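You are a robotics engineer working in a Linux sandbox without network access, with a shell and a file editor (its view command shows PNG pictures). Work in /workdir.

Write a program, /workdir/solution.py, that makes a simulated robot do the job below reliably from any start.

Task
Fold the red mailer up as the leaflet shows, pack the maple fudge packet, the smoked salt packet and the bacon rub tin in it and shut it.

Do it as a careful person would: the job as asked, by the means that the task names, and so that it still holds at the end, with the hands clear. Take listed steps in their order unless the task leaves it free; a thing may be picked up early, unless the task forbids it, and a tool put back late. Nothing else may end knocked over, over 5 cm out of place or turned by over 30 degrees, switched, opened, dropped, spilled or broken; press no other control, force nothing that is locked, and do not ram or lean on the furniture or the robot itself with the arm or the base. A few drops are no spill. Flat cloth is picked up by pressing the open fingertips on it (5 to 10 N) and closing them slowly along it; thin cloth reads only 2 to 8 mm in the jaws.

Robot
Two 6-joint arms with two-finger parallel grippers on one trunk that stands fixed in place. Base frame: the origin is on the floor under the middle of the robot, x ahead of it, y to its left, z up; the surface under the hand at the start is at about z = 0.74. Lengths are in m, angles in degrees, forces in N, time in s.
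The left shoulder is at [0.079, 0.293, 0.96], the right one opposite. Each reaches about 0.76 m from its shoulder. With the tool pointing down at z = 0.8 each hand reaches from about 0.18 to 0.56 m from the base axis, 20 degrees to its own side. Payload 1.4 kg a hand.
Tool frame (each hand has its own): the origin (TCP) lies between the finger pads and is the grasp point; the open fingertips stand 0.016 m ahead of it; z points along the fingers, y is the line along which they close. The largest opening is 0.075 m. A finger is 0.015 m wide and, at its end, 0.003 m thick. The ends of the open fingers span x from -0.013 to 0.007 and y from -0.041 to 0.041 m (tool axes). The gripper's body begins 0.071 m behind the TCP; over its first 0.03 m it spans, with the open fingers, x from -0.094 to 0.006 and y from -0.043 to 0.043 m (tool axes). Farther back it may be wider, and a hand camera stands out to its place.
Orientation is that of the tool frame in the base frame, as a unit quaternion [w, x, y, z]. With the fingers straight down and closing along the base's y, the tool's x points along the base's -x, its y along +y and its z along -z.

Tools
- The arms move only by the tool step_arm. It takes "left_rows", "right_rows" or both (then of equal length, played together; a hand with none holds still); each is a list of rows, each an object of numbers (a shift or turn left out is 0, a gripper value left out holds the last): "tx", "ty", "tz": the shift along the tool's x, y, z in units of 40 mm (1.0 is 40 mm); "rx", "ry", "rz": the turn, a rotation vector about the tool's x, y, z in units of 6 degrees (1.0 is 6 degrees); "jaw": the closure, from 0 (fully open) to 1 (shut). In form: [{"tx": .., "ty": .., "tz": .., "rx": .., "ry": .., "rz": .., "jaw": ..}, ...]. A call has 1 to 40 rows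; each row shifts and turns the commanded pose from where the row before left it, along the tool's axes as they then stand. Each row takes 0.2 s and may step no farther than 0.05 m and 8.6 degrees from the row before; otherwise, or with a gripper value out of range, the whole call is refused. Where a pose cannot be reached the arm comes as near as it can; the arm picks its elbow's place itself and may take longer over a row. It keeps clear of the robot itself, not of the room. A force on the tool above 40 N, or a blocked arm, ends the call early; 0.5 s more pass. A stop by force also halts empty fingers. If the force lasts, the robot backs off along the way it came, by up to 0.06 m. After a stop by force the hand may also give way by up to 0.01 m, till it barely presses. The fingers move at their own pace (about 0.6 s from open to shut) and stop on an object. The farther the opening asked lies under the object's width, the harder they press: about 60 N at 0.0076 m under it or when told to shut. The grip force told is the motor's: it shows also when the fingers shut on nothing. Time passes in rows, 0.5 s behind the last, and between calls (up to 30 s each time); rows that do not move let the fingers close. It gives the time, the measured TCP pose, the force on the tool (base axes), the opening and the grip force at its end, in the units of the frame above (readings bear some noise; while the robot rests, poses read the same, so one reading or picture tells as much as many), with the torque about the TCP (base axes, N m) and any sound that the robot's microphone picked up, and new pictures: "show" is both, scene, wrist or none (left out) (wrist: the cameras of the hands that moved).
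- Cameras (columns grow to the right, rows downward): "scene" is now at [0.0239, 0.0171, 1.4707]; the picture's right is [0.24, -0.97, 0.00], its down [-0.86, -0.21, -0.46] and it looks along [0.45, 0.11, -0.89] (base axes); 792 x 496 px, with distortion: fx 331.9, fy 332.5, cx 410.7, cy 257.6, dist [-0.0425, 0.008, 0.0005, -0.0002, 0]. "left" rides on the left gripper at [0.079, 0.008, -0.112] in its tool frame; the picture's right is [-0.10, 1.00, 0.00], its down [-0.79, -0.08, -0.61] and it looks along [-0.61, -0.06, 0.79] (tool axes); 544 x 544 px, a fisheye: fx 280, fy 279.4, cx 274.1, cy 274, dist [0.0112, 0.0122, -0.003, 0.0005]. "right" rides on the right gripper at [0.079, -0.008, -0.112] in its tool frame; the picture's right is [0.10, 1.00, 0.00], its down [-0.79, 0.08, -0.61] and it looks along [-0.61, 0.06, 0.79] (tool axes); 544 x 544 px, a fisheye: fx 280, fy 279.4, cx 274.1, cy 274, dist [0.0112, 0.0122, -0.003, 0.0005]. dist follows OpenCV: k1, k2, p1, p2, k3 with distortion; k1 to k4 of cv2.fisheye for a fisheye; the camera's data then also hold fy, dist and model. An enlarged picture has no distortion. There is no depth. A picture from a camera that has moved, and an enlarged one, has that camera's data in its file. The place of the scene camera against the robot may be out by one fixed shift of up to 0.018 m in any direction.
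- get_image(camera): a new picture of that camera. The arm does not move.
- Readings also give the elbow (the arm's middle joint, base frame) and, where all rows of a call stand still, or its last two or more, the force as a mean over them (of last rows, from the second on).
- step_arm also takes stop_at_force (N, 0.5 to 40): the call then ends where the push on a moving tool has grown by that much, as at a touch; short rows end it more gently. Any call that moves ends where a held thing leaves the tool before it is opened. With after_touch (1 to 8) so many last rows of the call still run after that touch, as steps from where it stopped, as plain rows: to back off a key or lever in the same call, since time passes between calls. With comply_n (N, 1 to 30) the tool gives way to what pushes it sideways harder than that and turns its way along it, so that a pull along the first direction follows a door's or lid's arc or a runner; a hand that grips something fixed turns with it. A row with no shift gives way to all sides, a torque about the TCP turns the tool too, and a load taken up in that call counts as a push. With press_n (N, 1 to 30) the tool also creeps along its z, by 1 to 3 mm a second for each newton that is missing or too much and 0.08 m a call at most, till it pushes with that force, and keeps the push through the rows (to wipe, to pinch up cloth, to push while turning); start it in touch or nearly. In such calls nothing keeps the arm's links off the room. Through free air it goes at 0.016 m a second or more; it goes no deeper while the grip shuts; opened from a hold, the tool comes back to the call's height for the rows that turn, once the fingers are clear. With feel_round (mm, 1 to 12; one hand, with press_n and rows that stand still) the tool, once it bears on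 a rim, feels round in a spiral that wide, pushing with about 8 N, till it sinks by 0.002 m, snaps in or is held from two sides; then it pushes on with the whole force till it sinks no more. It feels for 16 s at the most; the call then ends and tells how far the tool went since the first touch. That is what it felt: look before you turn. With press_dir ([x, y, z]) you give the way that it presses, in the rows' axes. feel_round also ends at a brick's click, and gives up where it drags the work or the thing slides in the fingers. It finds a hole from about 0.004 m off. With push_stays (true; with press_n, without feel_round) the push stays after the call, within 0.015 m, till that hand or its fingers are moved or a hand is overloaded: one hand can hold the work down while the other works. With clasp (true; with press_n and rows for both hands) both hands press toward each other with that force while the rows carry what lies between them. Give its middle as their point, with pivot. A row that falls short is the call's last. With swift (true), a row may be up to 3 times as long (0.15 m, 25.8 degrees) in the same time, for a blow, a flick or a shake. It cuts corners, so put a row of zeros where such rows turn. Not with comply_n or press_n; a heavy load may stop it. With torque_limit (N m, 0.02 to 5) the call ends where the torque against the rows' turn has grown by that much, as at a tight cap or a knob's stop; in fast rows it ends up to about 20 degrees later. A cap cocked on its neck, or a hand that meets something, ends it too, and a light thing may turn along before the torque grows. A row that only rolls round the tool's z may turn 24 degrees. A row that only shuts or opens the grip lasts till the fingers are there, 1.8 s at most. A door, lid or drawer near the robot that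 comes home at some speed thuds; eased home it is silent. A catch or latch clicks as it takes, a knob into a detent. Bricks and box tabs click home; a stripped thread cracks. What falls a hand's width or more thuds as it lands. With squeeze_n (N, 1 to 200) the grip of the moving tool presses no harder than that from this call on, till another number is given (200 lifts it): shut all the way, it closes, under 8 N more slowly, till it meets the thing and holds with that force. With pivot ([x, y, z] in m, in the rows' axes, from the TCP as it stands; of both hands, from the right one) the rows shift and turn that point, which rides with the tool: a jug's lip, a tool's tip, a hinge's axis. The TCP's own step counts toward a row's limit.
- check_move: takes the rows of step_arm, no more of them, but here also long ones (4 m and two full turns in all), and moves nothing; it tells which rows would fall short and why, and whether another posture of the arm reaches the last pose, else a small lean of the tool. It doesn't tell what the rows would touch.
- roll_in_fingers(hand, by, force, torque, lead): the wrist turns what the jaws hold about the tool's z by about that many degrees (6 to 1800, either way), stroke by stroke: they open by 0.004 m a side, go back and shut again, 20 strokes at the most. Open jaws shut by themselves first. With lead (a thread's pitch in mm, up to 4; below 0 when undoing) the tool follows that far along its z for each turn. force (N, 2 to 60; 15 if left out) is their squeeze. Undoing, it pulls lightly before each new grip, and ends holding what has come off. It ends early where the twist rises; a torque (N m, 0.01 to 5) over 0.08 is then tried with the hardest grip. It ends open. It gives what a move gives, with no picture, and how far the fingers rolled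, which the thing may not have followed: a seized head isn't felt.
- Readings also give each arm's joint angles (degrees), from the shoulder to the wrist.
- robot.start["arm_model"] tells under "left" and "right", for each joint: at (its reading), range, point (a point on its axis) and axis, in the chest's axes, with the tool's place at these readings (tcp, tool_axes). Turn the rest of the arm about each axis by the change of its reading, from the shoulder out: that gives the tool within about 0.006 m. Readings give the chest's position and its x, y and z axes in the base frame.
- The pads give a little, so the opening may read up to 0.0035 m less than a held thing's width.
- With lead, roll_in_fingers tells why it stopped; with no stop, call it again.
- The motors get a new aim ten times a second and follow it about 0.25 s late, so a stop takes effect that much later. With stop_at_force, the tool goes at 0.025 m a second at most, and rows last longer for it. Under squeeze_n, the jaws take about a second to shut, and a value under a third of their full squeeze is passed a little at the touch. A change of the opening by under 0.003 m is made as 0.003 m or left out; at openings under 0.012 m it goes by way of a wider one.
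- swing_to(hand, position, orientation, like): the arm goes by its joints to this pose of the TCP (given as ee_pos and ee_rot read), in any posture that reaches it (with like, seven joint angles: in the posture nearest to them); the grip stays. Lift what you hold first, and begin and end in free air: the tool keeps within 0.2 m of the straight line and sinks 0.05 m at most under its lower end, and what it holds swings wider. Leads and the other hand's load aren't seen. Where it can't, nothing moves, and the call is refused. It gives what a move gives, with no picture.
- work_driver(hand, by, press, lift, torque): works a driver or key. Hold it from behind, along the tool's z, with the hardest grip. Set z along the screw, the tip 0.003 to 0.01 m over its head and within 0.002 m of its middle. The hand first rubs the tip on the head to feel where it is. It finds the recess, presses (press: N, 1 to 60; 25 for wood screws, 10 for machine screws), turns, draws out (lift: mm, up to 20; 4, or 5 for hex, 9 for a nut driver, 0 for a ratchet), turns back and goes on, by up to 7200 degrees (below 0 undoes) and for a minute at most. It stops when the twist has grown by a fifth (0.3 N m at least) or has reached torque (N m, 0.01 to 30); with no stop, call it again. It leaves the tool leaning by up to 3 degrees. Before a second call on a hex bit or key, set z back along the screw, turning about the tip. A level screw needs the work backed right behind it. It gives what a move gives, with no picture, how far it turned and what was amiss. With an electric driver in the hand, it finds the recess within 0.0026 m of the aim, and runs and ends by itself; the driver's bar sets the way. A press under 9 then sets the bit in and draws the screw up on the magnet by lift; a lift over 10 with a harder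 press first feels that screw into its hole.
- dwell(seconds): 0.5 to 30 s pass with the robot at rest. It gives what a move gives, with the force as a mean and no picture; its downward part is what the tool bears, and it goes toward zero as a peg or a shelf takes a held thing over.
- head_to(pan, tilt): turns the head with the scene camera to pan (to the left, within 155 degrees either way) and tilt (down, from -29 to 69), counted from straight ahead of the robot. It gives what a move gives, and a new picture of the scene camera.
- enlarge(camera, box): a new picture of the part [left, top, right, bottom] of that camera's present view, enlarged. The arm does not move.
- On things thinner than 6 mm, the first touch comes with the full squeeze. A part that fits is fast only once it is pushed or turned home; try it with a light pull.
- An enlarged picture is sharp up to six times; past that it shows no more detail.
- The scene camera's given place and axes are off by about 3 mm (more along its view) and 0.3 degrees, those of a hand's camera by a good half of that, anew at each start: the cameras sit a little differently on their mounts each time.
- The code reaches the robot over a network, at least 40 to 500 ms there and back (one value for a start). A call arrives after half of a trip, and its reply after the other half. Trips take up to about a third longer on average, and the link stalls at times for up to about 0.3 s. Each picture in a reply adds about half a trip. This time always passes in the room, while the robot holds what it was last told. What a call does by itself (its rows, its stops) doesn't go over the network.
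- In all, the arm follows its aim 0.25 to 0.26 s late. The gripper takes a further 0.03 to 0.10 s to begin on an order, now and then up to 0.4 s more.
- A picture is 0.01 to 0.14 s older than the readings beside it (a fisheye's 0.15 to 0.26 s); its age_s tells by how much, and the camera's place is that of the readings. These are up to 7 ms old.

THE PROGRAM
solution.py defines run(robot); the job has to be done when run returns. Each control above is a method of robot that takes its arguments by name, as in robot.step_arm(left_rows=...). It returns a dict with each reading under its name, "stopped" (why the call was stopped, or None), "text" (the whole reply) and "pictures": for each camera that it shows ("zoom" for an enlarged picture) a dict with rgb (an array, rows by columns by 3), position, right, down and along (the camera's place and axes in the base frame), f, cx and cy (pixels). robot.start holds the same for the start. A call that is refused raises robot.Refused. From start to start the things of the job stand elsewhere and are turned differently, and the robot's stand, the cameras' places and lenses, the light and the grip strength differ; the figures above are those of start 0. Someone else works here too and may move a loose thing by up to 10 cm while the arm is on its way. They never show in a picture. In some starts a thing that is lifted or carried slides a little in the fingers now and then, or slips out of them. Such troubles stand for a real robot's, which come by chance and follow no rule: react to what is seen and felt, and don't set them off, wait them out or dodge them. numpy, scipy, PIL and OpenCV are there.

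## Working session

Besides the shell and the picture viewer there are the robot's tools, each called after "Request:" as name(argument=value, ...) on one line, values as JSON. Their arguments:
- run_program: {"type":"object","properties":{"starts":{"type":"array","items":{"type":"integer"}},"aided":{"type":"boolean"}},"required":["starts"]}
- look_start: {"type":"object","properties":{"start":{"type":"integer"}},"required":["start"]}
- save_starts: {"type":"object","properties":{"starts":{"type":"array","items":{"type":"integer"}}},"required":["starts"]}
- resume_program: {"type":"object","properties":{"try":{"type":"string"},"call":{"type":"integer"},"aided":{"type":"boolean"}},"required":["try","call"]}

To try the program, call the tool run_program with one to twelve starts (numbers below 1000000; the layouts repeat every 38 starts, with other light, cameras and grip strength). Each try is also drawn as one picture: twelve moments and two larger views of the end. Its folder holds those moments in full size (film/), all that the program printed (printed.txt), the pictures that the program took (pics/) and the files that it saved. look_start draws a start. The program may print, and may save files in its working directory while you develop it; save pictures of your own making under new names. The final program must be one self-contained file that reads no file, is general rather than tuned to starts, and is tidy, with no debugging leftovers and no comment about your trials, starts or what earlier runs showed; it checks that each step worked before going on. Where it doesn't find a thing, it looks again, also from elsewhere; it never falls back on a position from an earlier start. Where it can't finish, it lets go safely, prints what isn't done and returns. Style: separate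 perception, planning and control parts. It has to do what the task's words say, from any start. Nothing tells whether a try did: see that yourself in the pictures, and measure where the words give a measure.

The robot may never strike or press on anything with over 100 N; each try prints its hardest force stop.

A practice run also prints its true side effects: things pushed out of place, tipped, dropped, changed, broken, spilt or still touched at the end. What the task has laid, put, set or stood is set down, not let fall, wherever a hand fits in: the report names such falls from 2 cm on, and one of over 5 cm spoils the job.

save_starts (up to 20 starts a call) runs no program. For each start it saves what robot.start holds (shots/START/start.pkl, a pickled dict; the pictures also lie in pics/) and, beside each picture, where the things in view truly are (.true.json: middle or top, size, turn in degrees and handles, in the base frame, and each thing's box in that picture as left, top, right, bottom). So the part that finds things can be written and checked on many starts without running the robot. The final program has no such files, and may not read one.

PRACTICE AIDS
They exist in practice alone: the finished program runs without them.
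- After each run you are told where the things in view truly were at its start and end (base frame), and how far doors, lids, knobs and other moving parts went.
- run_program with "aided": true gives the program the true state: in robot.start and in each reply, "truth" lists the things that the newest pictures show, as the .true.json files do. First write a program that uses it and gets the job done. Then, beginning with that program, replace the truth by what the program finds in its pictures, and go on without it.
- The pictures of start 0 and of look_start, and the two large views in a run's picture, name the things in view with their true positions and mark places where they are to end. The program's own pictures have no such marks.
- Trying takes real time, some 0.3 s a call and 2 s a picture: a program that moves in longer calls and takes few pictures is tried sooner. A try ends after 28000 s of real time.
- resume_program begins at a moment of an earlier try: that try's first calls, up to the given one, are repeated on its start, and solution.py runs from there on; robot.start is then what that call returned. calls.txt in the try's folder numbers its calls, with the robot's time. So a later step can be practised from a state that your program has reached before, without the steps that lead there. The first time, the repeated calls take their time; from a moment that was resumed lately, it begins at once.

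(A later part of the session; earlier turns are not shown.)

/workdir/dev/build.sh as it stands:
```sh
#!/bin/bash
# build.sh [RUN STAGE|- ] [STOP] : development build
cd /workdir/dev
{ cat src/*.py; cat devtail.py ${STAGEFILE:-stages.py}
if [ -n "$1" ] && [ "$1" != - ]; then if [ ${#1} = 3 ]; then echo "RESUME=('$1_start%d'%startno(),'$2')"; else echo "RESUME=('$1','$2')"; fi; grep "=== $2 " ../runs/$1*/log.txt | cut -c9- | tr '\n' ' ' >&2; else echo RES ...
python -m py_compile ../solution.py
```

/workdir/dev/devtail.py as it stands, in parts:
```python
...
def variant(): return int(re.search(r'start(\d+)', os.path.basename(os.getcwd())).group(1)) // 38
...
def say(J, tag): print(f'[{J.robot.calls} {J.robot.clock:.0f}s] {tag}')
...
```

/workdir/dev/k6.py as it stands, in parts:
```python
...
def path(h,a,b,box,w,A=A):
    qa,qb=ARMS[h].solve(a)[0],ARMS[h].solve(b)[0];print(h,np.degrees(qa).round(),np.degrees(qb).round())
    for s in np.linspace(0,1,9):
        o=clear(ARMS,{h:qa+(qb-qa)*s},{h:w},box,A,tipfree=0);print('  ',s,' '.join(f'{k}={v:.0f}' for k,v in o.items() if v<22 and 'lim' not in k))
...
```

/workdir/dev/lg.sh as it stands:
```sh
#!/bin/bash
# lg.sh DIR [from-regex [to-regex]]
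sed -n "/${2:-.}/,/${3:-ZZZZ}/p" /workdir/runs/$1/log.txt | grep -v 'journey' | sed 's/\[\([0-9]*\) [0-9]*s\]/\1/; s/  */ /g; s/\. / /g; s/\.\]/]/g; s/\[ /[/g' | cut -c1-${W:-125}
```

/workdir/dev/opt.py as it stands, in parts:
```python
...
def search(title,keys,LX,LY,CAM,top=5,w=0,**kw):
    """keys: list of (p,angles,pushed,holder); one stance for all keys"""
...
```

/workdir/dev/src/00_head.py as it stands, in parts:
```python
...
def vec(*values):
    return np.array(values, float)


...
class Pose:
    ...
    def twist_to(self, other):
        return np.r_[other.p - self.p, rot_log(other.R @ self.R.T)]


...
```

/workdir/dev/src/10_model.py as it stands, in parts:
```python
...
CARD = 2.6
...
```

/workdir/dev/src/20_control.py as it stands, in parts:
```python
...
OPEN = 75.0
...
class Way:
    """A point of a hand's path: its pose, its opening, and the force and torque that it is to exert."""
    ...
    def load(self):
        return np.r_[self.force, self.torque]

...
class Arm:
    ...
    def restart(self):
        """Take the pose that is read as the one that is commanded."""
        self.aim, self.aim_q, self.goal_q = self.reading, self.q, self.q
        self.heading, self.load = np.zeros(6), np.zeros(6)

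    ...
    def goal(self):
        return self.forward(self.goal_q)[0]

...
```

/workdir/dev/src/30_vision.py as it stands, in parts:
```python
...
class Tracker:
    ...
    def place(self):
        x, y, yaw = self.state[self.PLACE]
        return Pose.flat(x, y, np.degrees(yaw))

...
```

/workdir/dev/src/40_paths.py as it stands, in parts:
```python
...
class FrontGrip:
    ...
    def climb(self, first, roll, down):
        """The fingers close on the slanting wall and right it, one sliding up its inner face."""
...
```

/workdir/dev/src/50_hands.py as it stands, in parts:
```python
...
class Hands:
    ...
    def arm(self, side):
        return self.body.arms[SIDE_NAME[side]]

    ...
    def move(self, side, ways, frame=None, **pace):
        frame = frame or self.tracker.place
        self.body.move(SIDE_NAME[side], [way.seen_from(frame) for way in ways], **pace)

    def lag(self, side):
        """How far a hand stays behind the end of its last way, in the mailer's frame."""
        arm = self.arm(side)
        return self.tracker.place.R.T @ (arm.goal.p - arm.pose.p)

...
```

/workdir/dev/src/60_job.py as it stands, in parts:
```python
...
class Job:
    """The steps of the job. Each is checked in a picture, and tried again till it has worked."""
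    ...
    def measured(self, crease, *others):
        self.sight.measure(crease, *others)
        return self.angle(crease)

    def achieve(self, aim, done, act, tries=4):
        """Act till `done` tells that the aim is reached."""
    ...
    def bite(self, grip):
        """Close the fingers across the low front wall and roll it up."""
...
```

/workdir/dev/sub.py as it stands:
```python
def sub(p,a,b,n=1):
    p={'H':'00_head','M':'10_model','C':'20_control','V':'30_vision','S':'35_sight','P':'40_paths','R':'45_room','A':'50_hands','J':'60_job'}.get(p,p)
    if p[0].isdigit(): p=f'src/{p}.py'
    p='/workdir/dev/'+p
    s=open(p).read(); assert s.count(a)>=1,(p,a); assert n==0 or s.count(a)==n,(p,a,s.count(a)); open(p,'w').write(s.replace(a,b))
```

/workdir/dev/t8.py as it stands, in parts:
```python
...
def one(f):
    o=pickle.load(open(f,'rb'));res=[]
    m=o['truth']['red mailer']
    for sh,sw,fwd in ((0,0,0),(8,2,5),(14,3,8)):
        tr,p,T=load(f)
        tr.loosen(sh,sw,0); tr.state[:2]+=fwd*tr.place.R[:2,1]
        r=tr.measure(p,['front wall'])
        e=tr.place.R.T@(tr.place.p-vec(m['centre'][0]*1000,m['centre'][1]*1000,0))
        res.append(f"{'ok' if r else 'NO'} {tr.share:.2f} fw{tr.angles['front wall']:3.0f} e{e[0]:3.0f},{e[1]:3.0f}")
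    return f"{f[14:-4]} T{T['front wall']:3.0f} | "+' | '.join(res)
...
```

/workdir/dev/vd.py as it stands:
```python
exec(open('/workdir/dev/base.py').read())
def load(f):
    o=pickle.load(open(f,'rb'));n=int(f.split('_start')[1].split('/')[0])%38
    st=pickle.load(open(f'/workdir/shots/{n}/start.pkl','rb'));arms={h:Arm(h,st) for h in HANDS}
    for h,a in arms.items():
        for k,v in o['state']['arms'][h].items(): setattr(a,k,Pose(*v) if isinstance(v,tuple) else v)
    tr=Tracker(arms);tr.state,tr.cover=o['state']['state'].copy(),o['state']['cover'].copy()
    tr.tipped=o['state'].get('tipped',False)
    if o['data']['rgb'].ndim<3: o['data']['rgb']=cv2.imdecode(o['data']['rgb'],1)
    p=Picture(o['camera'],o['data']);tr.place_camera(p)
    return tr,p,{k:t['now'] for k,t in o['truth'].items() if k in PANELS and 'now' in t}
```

View /workdir/runs/068_start497/film.png

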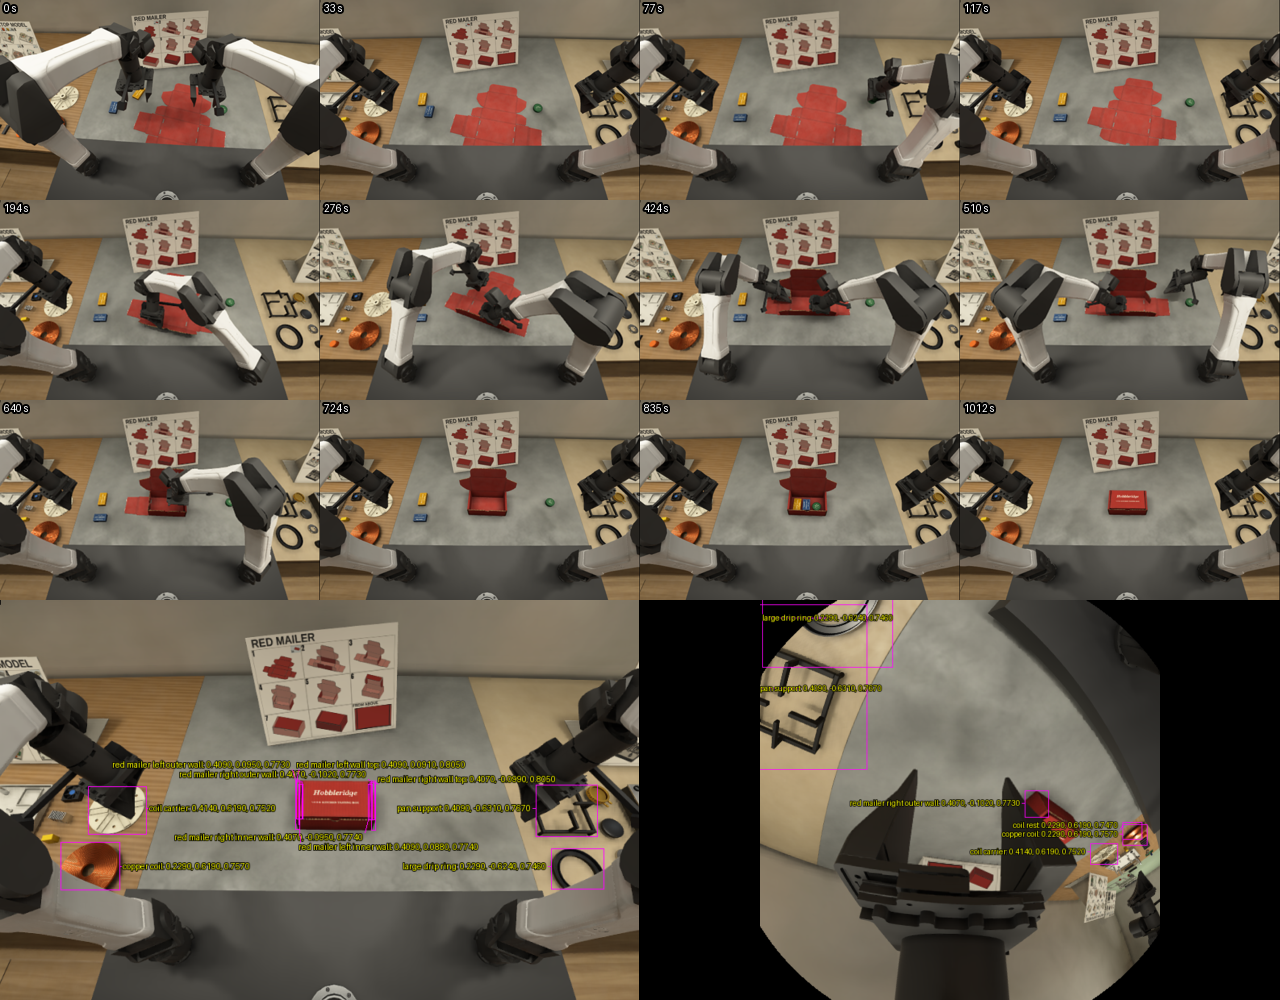

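```bash
cd /workdir/dev; ./lg.sh 068_start497 '=== side_l' '=== pack'; ./lg.sh 068_start516 '=== front' '=== back' | head -14;  ./lg.sh 068_start516 '=== ears_r' '=== side_r'; for s in 524 507 497 520; do echo "## $s"; ./lg.sh 068_start$s . '=== front' | grep -v "raise the\|clear the" | sed 's/^[0-9]* *//; s/bitten/B/; s/rolled/R/; s/ [lr]err.*//; s/lag //' | tr '\n' ';' | sed 's/; */; /g; s/; bite/\nbite/g'; echo; done
```

```text
=== side_l call 363
366 maple fudge packet at [-369 25] 95
366 pack the maple fudge packet
380 maple fudge packet at [-54 7] -90 TRUE [-54 -2] -91 z12 tilt 0
383 bacon rub tin at [350 30] 92
383 pack the bacon rub tin
While trying to pack the bacon rub tin: the bacon rub tin is not in the fingers
392 bacon rub tin at [291 58] 92
392 pack the bacon rub tin
406 bacon rub tin at [50 -8] 92 TRUE [49 -8] -146 z12 tilt 0
409 smoked salt packet at [-354 -89] -178
409 pack the smoked salt packet
423 smoked salt packet at [-6 1] -90 TRUE [-6 1] 89 z12 tilt 0
=== pack call 423
=== front call 71
72 measured fw~54 bw~-0 | 
72 raise the back wall
 STOPPED 80 fold_back_wall>start_back_wall>shift_mailer>pinch>move>move stopped in row 5 (right hand): the force on the tool 
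While trying to raise the back wall: stopped in row 5 (right hand): the force on the tool passed its limit at 40 N (the readi
83 measured fw~69 bw~0 | fw=68 at[474 24 -100 0]
83 raise the back wall
92 carried 1 32 4 to [400 0 0] -112
93 measured | fw=89 at[405 -2 -111 0]
95 overbent: fw=143 lfe=-11 rfe=-11 at[410 1 -112 0]
98 measured | fw=92 lfe=-4 rfe=-4 at[399 -1 -111 0]
103 tipped: fw=84 bw=33 low=3 at[408 -4 -111 33]
 fit 111 scene 0.51 fold_back_wall>measured
111 measured bw~9 tipped | bw=11 low=1 at[399 -2 -111 11]
=== ears_r call 217
218 measured bw~74 l~7 rlw~9 | 
218 straighten the lid
 fit 221 right 0.59 ld_side>straighten_lid>come_to
224 lid pinched: rlw=2
226 lid bent: fw=88 bw=92 l=-15 at[386 -3 -98 0]
231 measured bw~87 l~-8 rlw~3 | bw=84 l=-3 rlw=8
231 fold the right side
232 measured row~-1 riw~-0 | 
239 wedged: row=5 rwt=3 at[383 4 -100 0]
241 outer up: row=88 rwt=6 riw=5 rerr[-11 -0 7]
243 half rolled: rbe=97 rwt=86 riw=17 rerr[-0 -9 -6]
245 rolled: rfe=90 rbe=89 rwt=97 riw=64 rerr[-15 -3 7]
 TEXT 248 left hand out of reach, approached as far as the arm can: row 6 (row 6: the arm would meet the other arm; short by 
While trying to fold the right side: the left hand fell short
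253 fold the right side
254 measured row~50 riw~55(TRUE 47) | fw=86 row=50 rwt=53 riw=47 at[374 3 -103 0]
264 carried -1 -50 3 to [400 0 0] -90
265 measured | fw=90 at[404 -5 -91 0]
270 half rolled: bw=82 row=90 rerr[-5 -6 -6]
272 rolled: rwt=84 riw=83 rerr[-8 -7 -0]
277 held 8.7: rwt=71 riw=109 at[409 -7 -92 2] rerr[2 -9 -3]
279 pinched 8.7: rerr[2 -8 -3]
281 stroked 8.7 z3 [4 3 17]: rwt=74 riw=106 rerr[2 -18 -15]
283 stroked 8.7 z-1 [-0 0 25]: fw=87 rwt=78 riw=102 rerr[2 -17 -5]
288 measured row~90 rwt~90(TRUE 78) riw~88 | at[416 -2 -92 0]
 TEXT 291 heard: click, click
292 pressed 0 0: bw=88 rwt=91 riw=90
=== side_r call 295
## 524
=== survey call 5; measured fw~2 | at[340 10 -165 0]; park maple fudge packet [413 180 0] 19 -> [428 352 0] 0; park smoked salt packet [313 226 0] 86 -> [536 340 0] 130
bite grip 1 -32 ease 18
bite 0.9 ; B 7.3 [-3 -5 8]; R -9.8 [1 -1 -1]: at[342 6 -165 0]
bite 2.1 ; B 7.1 [-3 -6 8]; R -9.7 [1 -1 -1]: at[342 -1 -165 0]
bite 3.9 ; B 5.6 [-3 -5 8]; R -9.2 [2 -1 -1]: at[342 -8 -166 0]
bite 2.8 ; B 6.3 [-5 -6 8]; R -8.8 [1 -1 -1]: at[342 -13 -166 0]
bite 2.6 ; B 5.6 [-4 -5 8]; R -9.3 [2 -1 -1]: at[343 -21 -166 0]; measured fw~5 | 
bite grip 1 -32 ease 18
bite 0.3 ; B 4.2 [-6 -3 8]; R -9.0 [1 -2 -1]: at[343 -25 -167 0]
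bite 1.8 ; B 7.3 [-2 -7 8]; R -9.2 [2 -1 -1]: at[343 -29 -167 0]
bite 1.8 ; B 4.2 [-1 -4 8]; R -9.4 [1 -1 -1]: at[343 -33 -167 0]
bite 2.1 ; B 6.6 [-3 -6 8]; R -9.0 [2 -1 -1]: at[343 -37 -167 0]
bite 1.9 ; B 5.0 [-2 -5 8]; R -8.7 [2 -1 -1]: at[343 -41 -168 0]; measured fw~4 | 
bite grip 1 -32 ease 20
bite 0.0 ; B 1.8 [-6 -2 8]; R -8.6 [1 -2 -1]: at[344 -46 -168 0]
bite 1.9 ; B 6.6 [-4 -6 8]; R -8.7 [1 -1 -1]: at[344 -50 -168 0]
bite 1.6 ; B 5.8 [-3 -5 8]; R -8.6 [2 -1 -1]: at[344 -54 -169 0]
bite 2.0 ; B 4.6 [-4 -5 8]; R -8.4 [1 -1 -1]: at[344 -61 -169 0]
bite 1.8 ; B 4.7 [-5 -5 8]; R -6.5 [1 -1 -1]: fw=3 at[344 -68 -170 0]; measured fw~5 | 
bite grip 1 -32 ease 21
bite 1.0 ; B 3.0 [-3 -2 7]; R -9.2 [1 -0 -0]:
bite 4.6 at[344 -72 -170 0]; B 8.3 [-1 -6 7]; R -8.4 [2 -0 -0]:
bite 5.1 ; B 7.1 [0 -4 8]; R -4.6 [1 1 -1]: fw=10 at[345 -81 -170 0]
bite 11.4 at[344 -74 -169 0]; B -5.2 [2 0 5]; R -8.9 [-0 -0 -0]:
bite 9.3 ; B -6.9 [3 -0 5]; R -8.3 [0 0 -0]:; measured fw~8 | 
bite grip 1 -32 ease 22
bite 5.1 ; B 1.0 [-2 -1 7]; R -6.7 [0 -0 0]: fw=36 at[344 -79 -170 0]
bite 9.7 fw=11 at[345 -93 -170 0]; B 3.2 [0 0 6]; R -7.0 [1 0 -0]: fw=40 at[345 -97 -171 0]
bite 25.3 fw=26 at[346 -102 -171 0]; B -1.6 [2 2 6]; R -7.4 [0 0 0]: fw=57
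bite 49.2 fw=52 at[348 -123 -170 0]; measured fw~50 | ; === front call 271; measured fw~50 bw~-1 | ; carried 1 -70 8 to [390 0 0] -112; measured fw~65 | fw=66 at[403 -10 -114 0]; carried 1 32 2 to [390 0 0] -112; measured | fw=89 at[401 -6 -113 0]; overbent: fw=142 lfe=-10 rfe=-10; measured | fw=92 lfe=-4 rfe=-4 at[397 -7 -113 0]; tipped: fw=83 bw=34 low=4 at[406 -11 -113 34]; fit 313 scene 0.47 fold_back_wall>measured; measured bw~9 tipped | fw=86 bw=11 low=1 at[399 -9 -112 11]; measured | at[397 -9 -112 0]; lifted: bw=77 l=6 rlw=26; fit 328 scene 0.14 fold_back_wall>measured; measured bw~39 | bw=39 l=1 rlw=13; pushed: fw=82 bw=143 l=15 lbe=-14 rbe=-14 rlw=3; measured bw~88 | fw=68 bw=89 l=7 rlw=9; === back call 342; measured lbe~-14 | ; turn the left back ear in; carried 1 50 4 to [400 0 0] -90; measured | fw=88 bw=85 at[412 -5 -91 0]; measured lbe~57 | lbe=58; turn the left back ear in; measured lbe~92 | bw=80 lbe=93; measured lfe~-5 | ; turn the left front ear in; measured lfe~95 | lfe=94; === ears_l call 380; measured rbe~-13 | ; turn the right back ear in; measured | fw=86; measured rbe~59 | fw=88 rbe=57 at[407 -6 -92 0]; turn the right back ear in; measured rbe~99 | bw=75 rbe=94; measured rfe~-4 | ; turn the right front ear in; measured rfe~93 | rfe=93; === ears_r call 419; measured bw~74 l~7 rlw~10 | ; straighten the lid; lid pinched: rlw=3 at[401 -3 -95 0]; lid bent: bw=92 l=-17 at[391 -2 -96 0]; measured bw~83 l~-9 rlw~5 | bw=81 l=-5 rlw=8; fold the right side; measured row~-2 riw~-0 | ; wedged: row=4 at[388 8 -97 0]; outer up: row=84 rwt=5 riw=5; half R: row=87 rwt=78 riw=22; R: rbe=89 rwt=74 riw=92; held 8.6: fw=91 rfe=90 row=90 rwt=69 riw=111 at[387 1 -97 1]; pinched 8.6: ; stroked 8.8 z10 [-3 3 28]: ; stroked 8.8 z6 [-4 2 31]: rwt=74 riw=106; stroked 9.0 z3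 [-5 2 31]: rwt=77 riw=103; TEXT 461 heard: click, click; stroked 8.8 z-0 [-4 2 30]: bw=83 rwt=80 riw=100; fit 467 right 0.59 fold_side>seat_tabs>come_to; pressed 0 0: bw=88 rwt=89 riw=91; === side_r call 472; measured bw~88 l~-5 llw~-1 | ; fold the left side; measured low~-0 liw~-1 | ; carried 1 50 2 to [400 0 0] -90; measured | at[405 -5 -91 1]; wedged: low=4 at[404 -9 -91 4]; outer up: low=89 lwt=5 liw=4; half R: lwt=99 liw=14; R: lfe=89 lbe=89 liw=64; held 21.0: lwt=87 liw=78; pinched 9.4: lwt=69 liw=110; TEXT 506 heard: click, click; stroked 9.3 z-2 [3 -3 14]: lwt=85 liw=95 at[397 -3 -91 0]; pressed 0 0: lwt=90 liw=90 at[404 -9 -91 0]; === side_l call 518; maple fudge packet at [-366 11] -92; pack the maple fudge packet; maple fudge packet at [-59 3] 89 TRUE [-57 1] 90 z12 tilt 0; bacon rub tin at [389 -123] 91; pack the bacon rub tin; bacon rub tin at [49 -2] 91 TRUE [50 -2] 154 z12 tilt 0; smoked salt packet at [-353 123] -140; pack the smoked salt packet; smoked salt packet at [-7 -1] 89 TRUE [-6 -1] -90 z12 tilt 0; === pack call 569; measured llw~2 | ; turn the left lid wing in; left lid wing half: llw=99; left lid wing pushed from 2: fw=88 l=-7 llw=168; measured llw~101 | llw=99; measured rlw~7 | ; turn the right lid wing in; right lid wing half: l=-2 rlw=92; right lid wing pushed from 9: l=-8 rlw=165; measured rlw~102 | l=-5 rlw=98; === wings call 614; measured l~-5 tf~0 | ; bend the tuck flap; hold_down [4 1 7]; tuck pinched: ; tuck bent: tf=83; measured l~-2 tf~39(TRUE 48) | tf=48; === flaps call 637; shut the lid; tucked: bw=91 l=45 tf=111; STOPPED 644 shut>shut_lid>grip_corner>move>move stopped in row 5 (right hand): the held thing left the tool; the comma [0.0,; corner 31.8: l=51 liw=87; seen True 87 56 106; corner 29.4: tf=116; seen True 88 56 110; carried: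 l=81 lwt=93; released: l=78 tf=99 rwt=86; STOPPED 660 shut>shut_lid>move>move stopped in row 8 (right hand): the force on the tool passed its limit [0.2, -0.1, 1.9] [; While trying to shut the lid: stopped in row 8 (right hand): the force on the tool passed its limit at 40 N (the readings are; side view 92 85 90 l=92 tf=88; === shut call 668; end real 3667 cpu 87: ; 
## 507
=== survey call 5; measured fw~1 | at[443 12 -8 0]; park bacon rub tin [468 -280 0] 0 -> [428 -356 0] 90
bite grip -1 -70 ease 20
bite -0.7 ; B 6.4 [10 -4 2]; R -7.7 [-0 2 0]: fw=5
bite 7.0 ; B 8.0 [5 -9 2]; R -7.0 [1 1 0]: fw=33 at[446 21 -8 0]
bite 10.6 fw=10; B -6.8 [6 -6 1]; R -8.1 [0 1 1]: fw=7
bite 9.5 at[438 24 -10 0]; B -6.4 [3 -8 1]; R -7.3 [0 1 1]:
bite 7.8 at[434 24 -11 0]; B -7.6 [8 -9 2]; R -9.4 [0 2 1]:; measured fw~7 | 
bite grip -1 -70 ease 21
bite 7.0 ; B 2.5 [4 -3 2]; R -6.8 [1 1 0]: fw=35 at[432 36 -11 0]
bite 9.9 fw=10 at[430 43 -12 0]; B 0.5 [1 0 1]; R -7.2 [-1 -0 -0]: fw=41
bite 15.4 fw=15 at[424 49 -14 0]; B 2.5 [1 -1 1]; R -6.2 [-0 0 0]: fw=45 at[426 55 -14 0]
bite 34.9 fw=35 at[425 78 -18 0]; measured fw~34 | ; park maple fudge packet [219 250 0] 8 -> [368 388 0] 0
bite grip -1 -70 ease 28
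bite 35.4 ; B -8.0 [5 -7 1]; R -8.4 [1 1 -0]: fw=78
bite 59.8 fw=61 at[426 87 -17 0]; measured fw~61 | ; === front call 145; measured fw~60 bw~-1 | ; carried -1 70 12 to [400 -0 0] -112; measured fw~65 | fw=66 at[406 2 -111 0]; carried 1 32 2 to [400 0 0] -112; measured | fw=90 at[408 -2 -112 0]; overbent: fw=142 bw=3 lfe=-10 rfe=-10 at[417 0 -112 3]; measured | fw=92 bw=-0 lfe=-6 rfe=-6 at[406 -3 -112 0]; tipped: fw=82 bw=36 low=4 at[417 -8 -111 36]; fit 187 scene 0.47 fold_back_wall>measured; measured bw~10 tipped | fw=86 bw=12 low=1 at[408 -8 -111 12]; measured | at[407 -8 -111 0]; lifted: bw=77 l=6 rlw=23; fit 202 scene 0.14 fold_back_wall>measured; measured bw~38 | bw=38 l=1 rlw=12; pushed: fw=82 bw=144 l=14 lbe=-15 rbe=-15 rlw=1; measured bw~88 | fw=69 bw=89 l=7 rlw=8; === back call 216; measured lbe~-15 | ; turn the left back ear in; carried 1 50 4 to [400 0 0] -90; measured | fw=88 bw=85 at[406 1 -90 1]; measured lbe~57 | lbe=58; turn the left back ear in; measured lbe~92 | bw=79 lbe=92 at[402 0 -88 0]; measured lfe~-5 | ; turn the left front ear in; measured lfe~95 | lfe=95; === ears_l call 254; measured rbe~-16 | ; turn the right back ear in; measured rbe~59 | rbe=57 at[396 0 -87 0]; turn the right back ear in; measured rbe~97 | bw=75 rbe=94; measured rfe~-6 | ; turn the right front ear in; measured rfe~96 | rfe=95 at[397 4 -87 0]; === ears_r call 293; measured bw~74 l~7 rlw~9 | ; straighten the lid; lid pinched: rlw=3; lid bent: bw=92 l=-17 at[392 5 -88 0]; measured bw~83 l~-8 rlw~5 | bw=81 l=-4 rlw=8; fold the right side; measured row~-1 riw~-1 | ; wedged: row=4 at[385 15 -88 0]; outer up: row=87 rwt=5 riw=4; half R: rwt=79 riw=28; R: rfe=90 rbe=89 rwt=76 riw=91; held 8.7: row=90 riw=107; pinched 8.6: ; stroked 9.3 z-2 [1 4 19]: rwt=79 riw=101 at[382 8 -89 0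]; measured row~90 riw~103 | rwt=76 at[389 13 -88 0]; TEXT 338 heard: click, click; pressed 0 0: bw=88 rwt=91 riw=90; === side_r call 342; measured bw~87 l~-3 llw~0 | ; fold the left side; measured low~-0 liw~-2 | ; wedged: low=4 at[386 7 -88 2]; outer up: low=86 lwt=5 liw=5; half R: lwt=94 liw=15; R: lfe=89 low=89 lwt=98 liw=64; STOPPED 367 fold_side>squeeze_wall>move>move stopped in row 5 (left hand): the held thing left the tool; the comman [-0.3, 0; held 19.6: lwt=84 liw=83 at[386 13 -88 1]; pinched 8.7: lwt=75 liw=105; TEXT 376 heard: click, click; stroked 9.3 z-2 [1 -3 17]: lwt=83 liw=97 at[381 13 -87 0]; pressed 0 0: lwt=90 liw=90 at[386 11 -89 0]; === side_l call 388; maple fudge packet at [-379 -12] 89; pack the maple fudge packet; park maple fudge packet [368 387 0] 0 -> [428 352 0] 0; maple fudge packet at [-338 48] 89; pack the maple fudge packet; maple fudge packet at [-57 4] 89 TRUE [-56 1] -90 z12 tilt 0; bacon rub tin at [363 26] 89; pack the bacon rub tin; bacon rub tin at [49 -6] 89 TRUE [49 -7] 179 z12 tilt 0; smoked salt packet at [-362 -144] 132; pack the smoked salt packet; park smoked salt packet [235 368 0] 43 -> [428 352 0] -25; smoked salt packet at [-336 53] -116; pack the smoked salt packet; smoked salt packet at [-6 2] 89 TRUE [-6 1] -91 z12 tilt 0; === pack call 465; measured llw~0 | ; turn the left lid wing in; left lid wing half: llw=97 at[382 11 -88 1]; left lid wing pushed from 0: l=-8 llw=169; measured llw~103 | llw=99; measured rlw~8 | ; turn the right lid wing in; measured | l=-5; right lid wing half: rlw=97; right lid wing pushed from 9: l=-7 rlw=163; measured rlw~99 | rlw=95; === wings call 510; measured l~-5 tf~-0 | ; bend the tuck flap; measured | at[378 12 -88 0]; carried -1 -50 2 to [400 -0 0] -90; measured | l=-5 at[395 6 -90 0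]; hold_down [3 2 6]; tuck pinched:; tuck bent: l=-2 tf=80; measured l~-2 tf~37(TRUE 46) | tf=46; === flaps call 542; shut the lid; tucked: bw=91 l=49 tf=102; STOPPED 549 shut>shut_lid>grip_corner>move>move stopped in row 6 (right hand): the held thing left the tool; the comma [-1.4; corner 32.7: l=54 tf=116 rwt=88; seen True 91 55 123; carried: l=84; released: tf=97; down: l=91 tf=88; side view 92 90 87 ; === shut call 571; end real 3020 cpu 74: ; 
## 497
=== survey call 5; measured fw~0 | at[260 -47 -101 0]; park maple fudge packet [459 183 0] 155 -> [440 364 0] 180; park smoked salt packet [359 306 0] 176 -> [332 352 0] 90; park bacon rub tin [379 -286 0] 0 -> [428 -356 0] 90
bite grip 1 -70 ease -23; measured fw~3 | at[285 -35 -101 0]
bite grip 1 -70 ease -10; measured fw~4 | at[307 -27 -101 0]
bite grip 1 -70 ease 2; measured fw~-2 | at[334 -18 -101 0]
bite grip 1 -32 ease 10
bite 2.3 ; B 4.0 [-2 2 2]; R -7.9 [-1 -1 0]: fw=7
bite 11.4 ; B 7.1 [-3 1 2]; R -6.7 [-1 -1 0]: fw=35 at[341 -19 -102 0]
bite 15.5 fw=10; B 8.5 [-3 2 2]; R -5.6 [-1 -1 0]: fw=38 at[345 -18 -102 0]
bite 20.4 fw=20 at[359 -22 -103 0]; measured fw~17 | 
bite grip 1 -70 ease 19
bite 19.3 ; B -3.6 [-5 0 4]; R -8.2 [1 -1 -0]: fw=64
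bite 45.3 fw=48 at[371 -30 -107 0]; measured fw~47 | ; === front call 135; measured fw~47 bw~-1 | ; carried 1 32 2 to [360 0 0] -112; measured | fw=89 at[369 0 -112 0]; overbent: fw=142 lfe=-9 rfe=-9 at[375 7 -112 1]; measured | fw=92 lfe=-1 rfe=-1 at[363 5 -112 0]; tipped: fw=86 bw=31 at[371 3 -112 31]; measured bw~8 tipped | bw=10 at[364 6 -112 10]; measured | at[363 7 -112 0]; lifted: bw=75 l=7 rlw=33; fit 179 scene 0.16 fold_back_wall>measured; measured bw~38 | bw=38 l=1 rlw=15; pushed: fw=81 bw=143 l=16 lbe=-13 rbe=-13 rlw=5; measured bw~89 | fw=68 bw=89 l=7 rlw=11; === back call 193; measured lbe~-14 | ; turn the left back ear in; carried 1 50 4 to [400 0 0] -90; measured | fw=89 bw=84 at[405 -3 -91 1]; measured lbe~52 | lbe=54; turn the left back ear in; measured lbe~89 | bw=78 lbe=89; measured lfe~-1 | ; turn the left front ear in; measured lfe~95 | lfe=95; === ears_l call 231; measured rbe~-17 | ; turn the right back ear in; measured | fw=85; measured rbe~58 | fw=88 bw=84 rbe=57; turn the right back ear in; measured rbe~92 | bw=77 rbe=91; measured rfe~-1 | ; turn the right front ear in; measured rfe~89 | rfe=90; === ears_r call 270; measured bw~75 l~6 rlw~12 | ; straighten the lid; lid pinched: rlw=3 at[401 -3 -91 0]; lid bent: bw=92 l=-15; measured bw~87 l~-8 rlw~5 | bw=84 l=-3 rlw=9; fold the right side; measured row~-0 riw~-1 | ; wedged: row=4 at[396 8 -92 0]; outer up: row=83 rwt=6 riw=5; half R: rbe=96 row=89 rwt=87 riw=18; R: rbe=90 rwt=95 riw=68; held 15.6: fw=90 rwt=75 riw=96 at[397 0 -93 1]; pinched 8.7: rwt=71 riw=109; TEXT 306 heard: click, click; stroked 9.3 z-4 [3 4 17]: bw=88 rwt=82 riw=98 at[388 -7 -93 0]; pressed 0 0: rwt=90 riw=90 at[400 -1 -92 0]; === side_r call 317; measured bw~87 l~-2 llw~1 | ; fold the left side; measured low~-0 liw~-1 | ;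 wedged: low=4 at[404 -5 -93 4]; outer up: low=88 lwt=5 liw=4; half R: low=86 lwt=92 liw=17; STOPPED 340 fold_side>roll_side>move>move stopped in row 12 (left hand): the held thing left the tool; the comma [0.1, -0.5,; R: fw=87 lfe=89 low=89 lwt=83 liw=84; held 9.2: fw=91 lwt=71 liw=109 at[402 -1 -92 3]; pinched 8.7:; TEXT 351 heard: click, click; stroked 9.3 z-3 [6 -3 14]: lwt=82 liw=99 at[396 -1 -92 1]; pressed 0 0: lwt=90 liw=90 at[405 -3 -92 0]; === side_l call 363; maple fudge packet at [-369 25] 95; pack the maple fudge packet; maple fudge packet at [-54 7] -90 TRUE [-54 -2] -91 z12 tilt 0; bacon rub tin at [350 30] 92; pack the bacon rub tin; While trying to pack the bacon rub tin: the bacon rub tin is not in the fingers; bacon rub tin at [291 58] 92; pack the bacon rub tin; bacon rub tin at [50 -8] 92 TRUE [49 -8] -146 z12 tilt 0; smoked salt packet at [-354 -89] -178; pack the smoked salt packet; smoked salt packet at [-6 1] -90 TRUE [-6 1] 89 z12 tilt 0; === pack call 423; measured llw~2 | ; turn the left lid wing in; left lid wing half: llw=96; left lid wing pushed from 2: fw=88 l=-6 llw=165; measured llw~102 | l=-3 llw=96; measured rlw~11 | ; turn the right lid wing in; right lid wing half: rlw=96; right lid wing pushed from 10: l=-6 rlw=168; measured rlw~100 | l=-3 rlw=98; === wings call 468; measured l~-4 tf~1 | ; bend the tuck flap; hold_down [4 -2 7]; tuck pinched: ; tuck bent: tf=82; measured l~-4 tf~47 | tf=47; === flaps call 491; shut the lid; tucked: bw=91 l=47 tf=105; STOPPED 498 shut>shut_lid>grip_corner>move>move stopped in row 4 (right hand): the held thing left the tool; the comma [-0.2; corner 31.5: l=52 tf=110; seen True 90 54 107; carried: l=88 tf=92 rwt=88; While trying to shut the lid: the card does not give way as it should; side view 91 85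 108 ; === shut call 513; end real 2764 cpu 71: ; 
## 520
=== survey call 5; measured fw~-2 | at[317 -31 -106 0]; park maple fudge packet [518 185 0] 61 -> [440 352 0] 180; park smoked salt packet [344 307 0] 11 -> [344 352 0] -90; park bacon rub tin [545 -242 0] 0 -> [428 -344 0] 90
bite grip 1 -32 ease 10
bite -1.3 ; B 7.4 [3 0 1]; R -9.2 [-1 1 -0]: fw=10
bite 9.8 ; B 7.8 [3 -1 0]; R -7.2 [-1 1 -1]: fw=40 at[324 -33 -107 0]
bite 12.0 fw=11 at[317 -30 -106 0]; B -7.5 [2 -1 -1]; R -9.2 [-1 1 -0]: fw=8
bite 23.2 ; B -4.3 [2 0 -0]; R -7.7 [-1 1 -1]:
bite 7.9 at[325 -35 -107 0]; B 9.1 [3 -0 2]; R -4.2 [-1 1 -0]: fw=35 at[330 -37 -107 0]; measured fw~20 | fw=22
bite grip 1 -70 ease 20
bite 21.7 ; B 0.6 [-2 3 2]; R -6.2 [-1 0 1]: fw=53
bite 49.6 at[355 -47 -111 0]; measured fw~51 | ; === front call 121; measured fw~51 bw~-1 | ; carried 1 32 3 to [370 0 0] -112; measured | fw=89 at[365 -7 -113 0]; overbent: fw=142 lfe=-10 rfe=-10 at[370 -4 -114 1]; measured | fw=92 lfe=-5 rfe=-5 at[361 -2 -113 0]; tipped: fw=84 bw=34 low=4 at[370 -6 -113 34]; fit 150 scene 0.52 fold_back_wall>measured; measured bw~10 tipped | bw=11 low=1 at[362 -4 -112 11]; measured | at[361 -4 -112 0]; lifted: bw=74 l=6 rlw=30; fit 165 scene 0.15 fold_back_wall>measured; measured bw~37 | bw=37 l=1 rlw=14; pushed: bw=144 l=15 lbe=-14 rbe=-14 rlw=3; measured bw~88 | fw=68 bw=89 l=7 rlw=10; === back call 179; measured lbe~-14 | ; turn the left back ear in; carried 1 50 4 to [400 -0 0] -90; measured | fw=89 bw=83 at[400 -10 -92 0]; measured lbe~54 | lbe=54; turn the left back ear in; measured lbe~89 | bw=78 lbe=90; measured lfe~-5 | ; turn the left front ear in; measured lfe~93 | lfe=94; === ears_l call 217; measured rbe~-16 | ; turn the right back ear in; measured | fw=86; measured rbe~56 | rbe=55; turn the right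 back ear in; measured rbe~93 | fw=88 rbe=92; measured rfe~-5 | ; turn the right front ear in; measured rfe~93 | rfe=92; === ears_r call 256; measured bw~74 l~6 rlw~11 | ; straighten the lid; lid pinched: rlw=3; lid bent: bw=92 l=-15; measured bw~87 l~-8 rlw~4 | bw=84 l=-2 rlw=8; fold the right side; measured row~-1 riw~-0 | ; wedged: row=5; outer up: row=86 rwt=6 riw=5; half R: rbe=98 rwt=86 riw=16; R: rbe=90 row=89 rwt=97 riw=64; held 19.7: rfe=89 rwt=86 riw=79 at[400 -11 -96 0]; pinched 8.8: rwt=71 riw=109; TEXT 292 heard: click, click; stroked 9.2 z-3 [5 2 13]: bw=88 rwt=85 riw=96; pressed 0 0: rwt=90 riw=91; === side_r call 303; measured bw~87 l~-2 llw~-1 | ; fold the left side; measured low~-0 liw~-1 | ; wedged: low=4; outer up: low=86 lwt=5 liw=4; half R: lwt=94 liw=14; STOPPED 326 fold_side>roll_side>move>move stopped in row 12 (left hand): the held thing left the tool; the comma [-0.4, 1.0,; R: lfe=89 low=89 liw=65; held 20.1: lwt=85 liw=82; pinched 8.8: lwt=69 liw=111; stroked 8.8 z12 [2 -4 19]: lwt=73 liw=107; stroked 8.8 z8 [1 -2 21]: lwt=77 liw=103; TEXT 341 heard: click, click; stroked 8.8 z5 [1 -2 22]: lwt=80 liw=100; pressed 0 0: lwt=90 liw=90; === side_l call 353; maple fudge packet at [-366 11] 93; pack the maple fudge packet; maple fudge packet at [-55 3] -89 TRUE [-54 2] -90 z12 tilt 0; bacon rub tin at [329 42] 93; pack the bacon rub tin; bacon rub tin at [52 -5] 93 TRUE [52 -6] -151 z12 tilt 0; smoked salt packet at [-359 -90] -179; pack the smoked salt packet; smoked salt packet at [-7 -2] -88 TRUE [-6 -2] -90 z12 tilt 0; === pack call 404; measured llw~2 | ; turn the left lid wing in; left lid wing half: llw=88; left lid wing pushed from 2: l=-9 llw=139; measured llw~71 | l=-2 llw=69; turn the left lid wing in; left lid wing half: llw=107; left lid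 wing pushed from 71: l=-6 llw=166; measured llw~103 | l=-3 llw=98; measured rlw~11 | ; turn the right lid wing in; right lid wing half: rlw=93; right lid wing pushed from 9: l=-6 rlw=164; measured rlw~100 | l=-3 rlw=96; === wings call 463; measured l~-4 tf~0 | ; bend the tuck flap; hold_down [7 0 10]; tuck pinched: ; tuck bent: tf=83; measured l~-3 tf~48 | tf=48; === flaps call 486; shut the lid; tucked: bw=90 l=49 tf=98; corner 34.3: tf=116 at[404 -12 -93 0]; seen True 88 52 119; STOPPED 497 shut>shut_lid>move>move stopped in row 5 (right hand): the held thing left the tool; the comma [-0.2, 0.3, 2.8] ; carried: l=84 tf=105 at[410 -12 -95 0]; released: tf=97; down: l=91 tf=88; side view 91 90 88 ; === shut call 515; end real 2907 cpu 66: ; 
```

```bash
cd /workdir/dev; sed -i 's/for sh,sw,fwd in ((0,0,0),(8,2,5),(14,3,8)):/for sh,sw,fwd in ((0,0,0),(0,0,-6)):/' t8.py; timeout 550 python t8.py 068_start507 068_start520 068_start497 068_start524 | tail -42 | cut -c5-
```

```text
start507/p028 T  0 | ok 0.84 fw -1 e  0, -2 | ok 0.83 fw -2 e -1, -3
start507/p036 T  5 | ok 0.84 fw  7 e -1, -5 | ok 0.84 fw  7 e -2, -6
start507/p045 T 10 | ok 0.91 fw 11 e -1, -1 | ok 0.92 fw 11 e -1, -2
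start507/p054 T  8 | ok 0.95 fw  8 e  0,  0 | ok 0.95 fw  9 e  0, -0
start507/p063 T  7 | ok 0.93 fw  8 e  1,  1 | ok 0.93 fw  8 e  1,  1
start507/p081 T  7 | ok 0.94 fw  7 e  1,  2 | ok 0.94 fw  6 e  1,  1
start507/p090 T 10 | ok 0.91 fw 10 e  2,  2 | ok 0.92 fw 10 e  2,  2
start507/p099 T 15 | ok 0.94 fw 15 e  3,  2 | ok 0.93 fw 15 e  3,  2
start507/p108 T 35 | ok 0.79 fw 35 e  2,  2 | ok 0.79 fw 35 e  2,  1
start507/p133 T 35 | ok 0.88 fw 35 e  1, -0 | ok 0.89 fw 36 e  1, -1
start507/p142 T 61 | ok 0.86 fw 60 e  1,  2 | ok 0.86 fw 60 e  1,  1
start520/p056 T  0 | ok 0.91 fw -1 e -3,  3 | ok 0.74 fw -9 e  0,  0
start520/p064 T 10 | ok 0.89 fw 10 e -5,  2 | ok 0.89 fw 10 e -5,  1
start520/p073 T 11 | ok 0.87 fw 14 e -6,  5 | ok 0.86 fw 12 e -6,  4
start520/p082 T  8 | ok 0.79 fw 23 e -6,  8 | ok 0.78 fw 23 e -6,  7
start520/p091 T  8 | ok 0.95 fw  8 e -6,  8 | ok 0.95 fw  8 e -6,  7
start520/p109 T 22 | ok 1.00 fw 22 e -8,  9 | ok 1.00 fw 23 e -8,  7
start520/p118 T 52 | ok 0.99 fw 49 e-10, 10 | ok 0.99 fw 50 e-10,  9
start524/p042 T -0 | ok 1.00 fw -0 e  3, -1 | ok 1.00 fw -2 e  3, -2
start524/p050 T  0 | ok 0.99 fw  2 e  3, -2 | ok 0.99 fw  2 e  3, -3
start524/p058 T  0 | ok 0.98 fw  2 e  2, -3 | ok 0.98 fw  2 e  2, -4
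start524/p066 T  0 | ok 0.99 fw  3 e  2, -3 | ok 0.99 fw  3 e  2, -4
start524/p074 T  0 | ok 0.99 fw  2 e  3, -3 | ok 0.99 fw  2 e  3, -3
start524/p091 T  0 | ok 1.00 fw  0 e  1, -2 | ok 0.94 fw -4 e  1, -4
start524/p099 T  0 | ok 1.00 fw  2 e  2, -3 | ok 1.00 fw  1 e  2, -4
start524/p107 T  0 | ok 1.00 fw  2 e  1, -4 | ok 1.00 fw  2 e  1, -4
start524/p115 T  0 | ok 1.00 fw  2 e  2, -4 | ok 1.00 fw  2 e  2, -4
start524/p123 T  0 | ok 1.00 fw  2 e  1, -4 | ok 1.00 fw  1 e  1, -5
start524/p140 T  0 | ok 1.00 fw -0 e  0, -2 | ok 0.94 fw -4 e  0, -4
start524/p148 T  0 | ok 0.99 fw  2 e  1, -4 | ok 0.98 fw  2 e  1, -4
start524/p156 T  0 | ok 1.00 fw  1 e  1, -4 | ok 1.00 fw  1 e  1, -4
start524/p164 T  1 | ok 1.00 fw  2 e  1, -4 | ok 1.00 fw  2 e  1, -4
start524/p172 T  0 | ok 1.00 fw  2 e  1, -4 | ok 1.00 fw  2 e  1, -4
start524/p189 T  3 | ok 0.96 fw  1 e  2, -3 | ok 0.79 fw -7 e  2, -5
start524/p197 T  3 | ok 0.96 fw  4 e  3, -3 | ok 0.96 fw  3 e  3, -3
start524/p205 T  4 | ok 0.95 fw  5 e  2, -3 | ok 0.95 fw  5 e  2, -3
start524/p214 T 10 | ok 0.93 fw 11 e  2, -1 | ok 0.93 fw  9 e  2, -1
start524/p223 T  8 | ok 0.95 fw  9 e  1, -0 | ok 0.94 fw  8 e  1, -1
start524/p241 T  7 | ok 0.96 fw  5 e  1, -1 | ok 0.85 fw -4 e  1, -3
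start524/p250 T 11 | ok 0.97 fw 10 e  1, -0 | ok 0.97 fw 10 e  1, -0
start524/p259 T 26 | ok 0.96 fw 25 e  1,  0 | ok 0.96 fw 25 e  1,  0
start524/p268 T 52 | ok 0.99 fw 49 e  0,  1 | ok 0.98 fw 49 e  0,  1
```

```bash
cd /workdir/dev; cat > e3.py <<'E'
from sub import sub
sub('P','tip, half = vec(self.x, -49, CARD + self.corner)','tip, half = vec(self.x, -51.5, CARD + self.corner)')
sub('J','''        climb = grip.climb(first, roll, 14) if first > 5 else []
''','''        climb = grip.climb(first, roll, 14) if first > 5 else []
        land, hold, less = ((-2, -1, 0), (-5, -4, 1), (-7, -7, 2))[variant() % 3]  #dev
''')
sub('J','''grip.bite(0, OPEN, down, 0, -2),
                              grip.bite(0, OPEN, down, forward / 2, -2)], step=8, rest=2)
            hands.move(side, [grip.bite(0, span + 2, down, forward, -1, span - 8)]''','''grip.bite(0, OPEN, down - less, 0, land),
                              grip.bite(0, OPEN, down - less, forward / 2, land)], step=8, rest=2)
            hands.move(side, [grip.bite(0, span + 2, down - less, forward, hold, span - 8)]''')
sub('J','''            self.say(f"   bitten {hands.arm(side).width - span:.1f} lag {hands.lag(side)}")  #dev''',
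'''            self.say(f"   bitten {hands.arm(side).width - span:.1f} lag {hands.lag(side)} {np.degrees(self.tracker.place.R.T @ hands.arm(side).goal.twist_to(hands.arm(side).pose)[3:])[0]:.1f}")  #dev''')
sub('J','''self.say(f"bite grip {grip.side} {grip.x} ease {ease:.0f}")''','''self.say(f"bite grip {grip.side} {grip.x} ease {ease:.0f} R{np.round(grip.R[:, 0] * 10)}")''')
sub('C','''        hold = Way(other.goal, other.load[:3], None, other.load[3:])
        arm.restart()
        other.restart()
        arm.width_sent = arm.width
        if hold.load.any():
            self.move(other.name, [hold])
''','''        holds = [Way(pose, other.load[:3], None, other.load[3:]) for pose in (other.pose, other.goal)]
        arm.restart()
        other.restart()
        arm.width_sent = arm.width
        if holds[0].load.any():
            self.move(other.name, holds)
''')
E
python e3.py
cat > stages_front.py <<'E'
def startno(): return int(re.search(r'start(\d+)', os.path.basename(os.getcwd())).group(1))
NOTES=True
def front(J):
    J.achieve("raise the front wall", lambda: J.measured("front wall") > 42 or J.robot.clock > 230, J.raise_front_wall, 5)
STAGES=[('survey',Job.survey),('front',front)]
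E
STAGEFILE=stages_front.py ./build.sh - -; python -c "
for l in (30,13,26,28): print([l+38*k for k in (15,16,17)])"
```

```text
[600, 638, 676]
[583, 621, 659]
[596, 634, 672]
[598, 636, 674]
```

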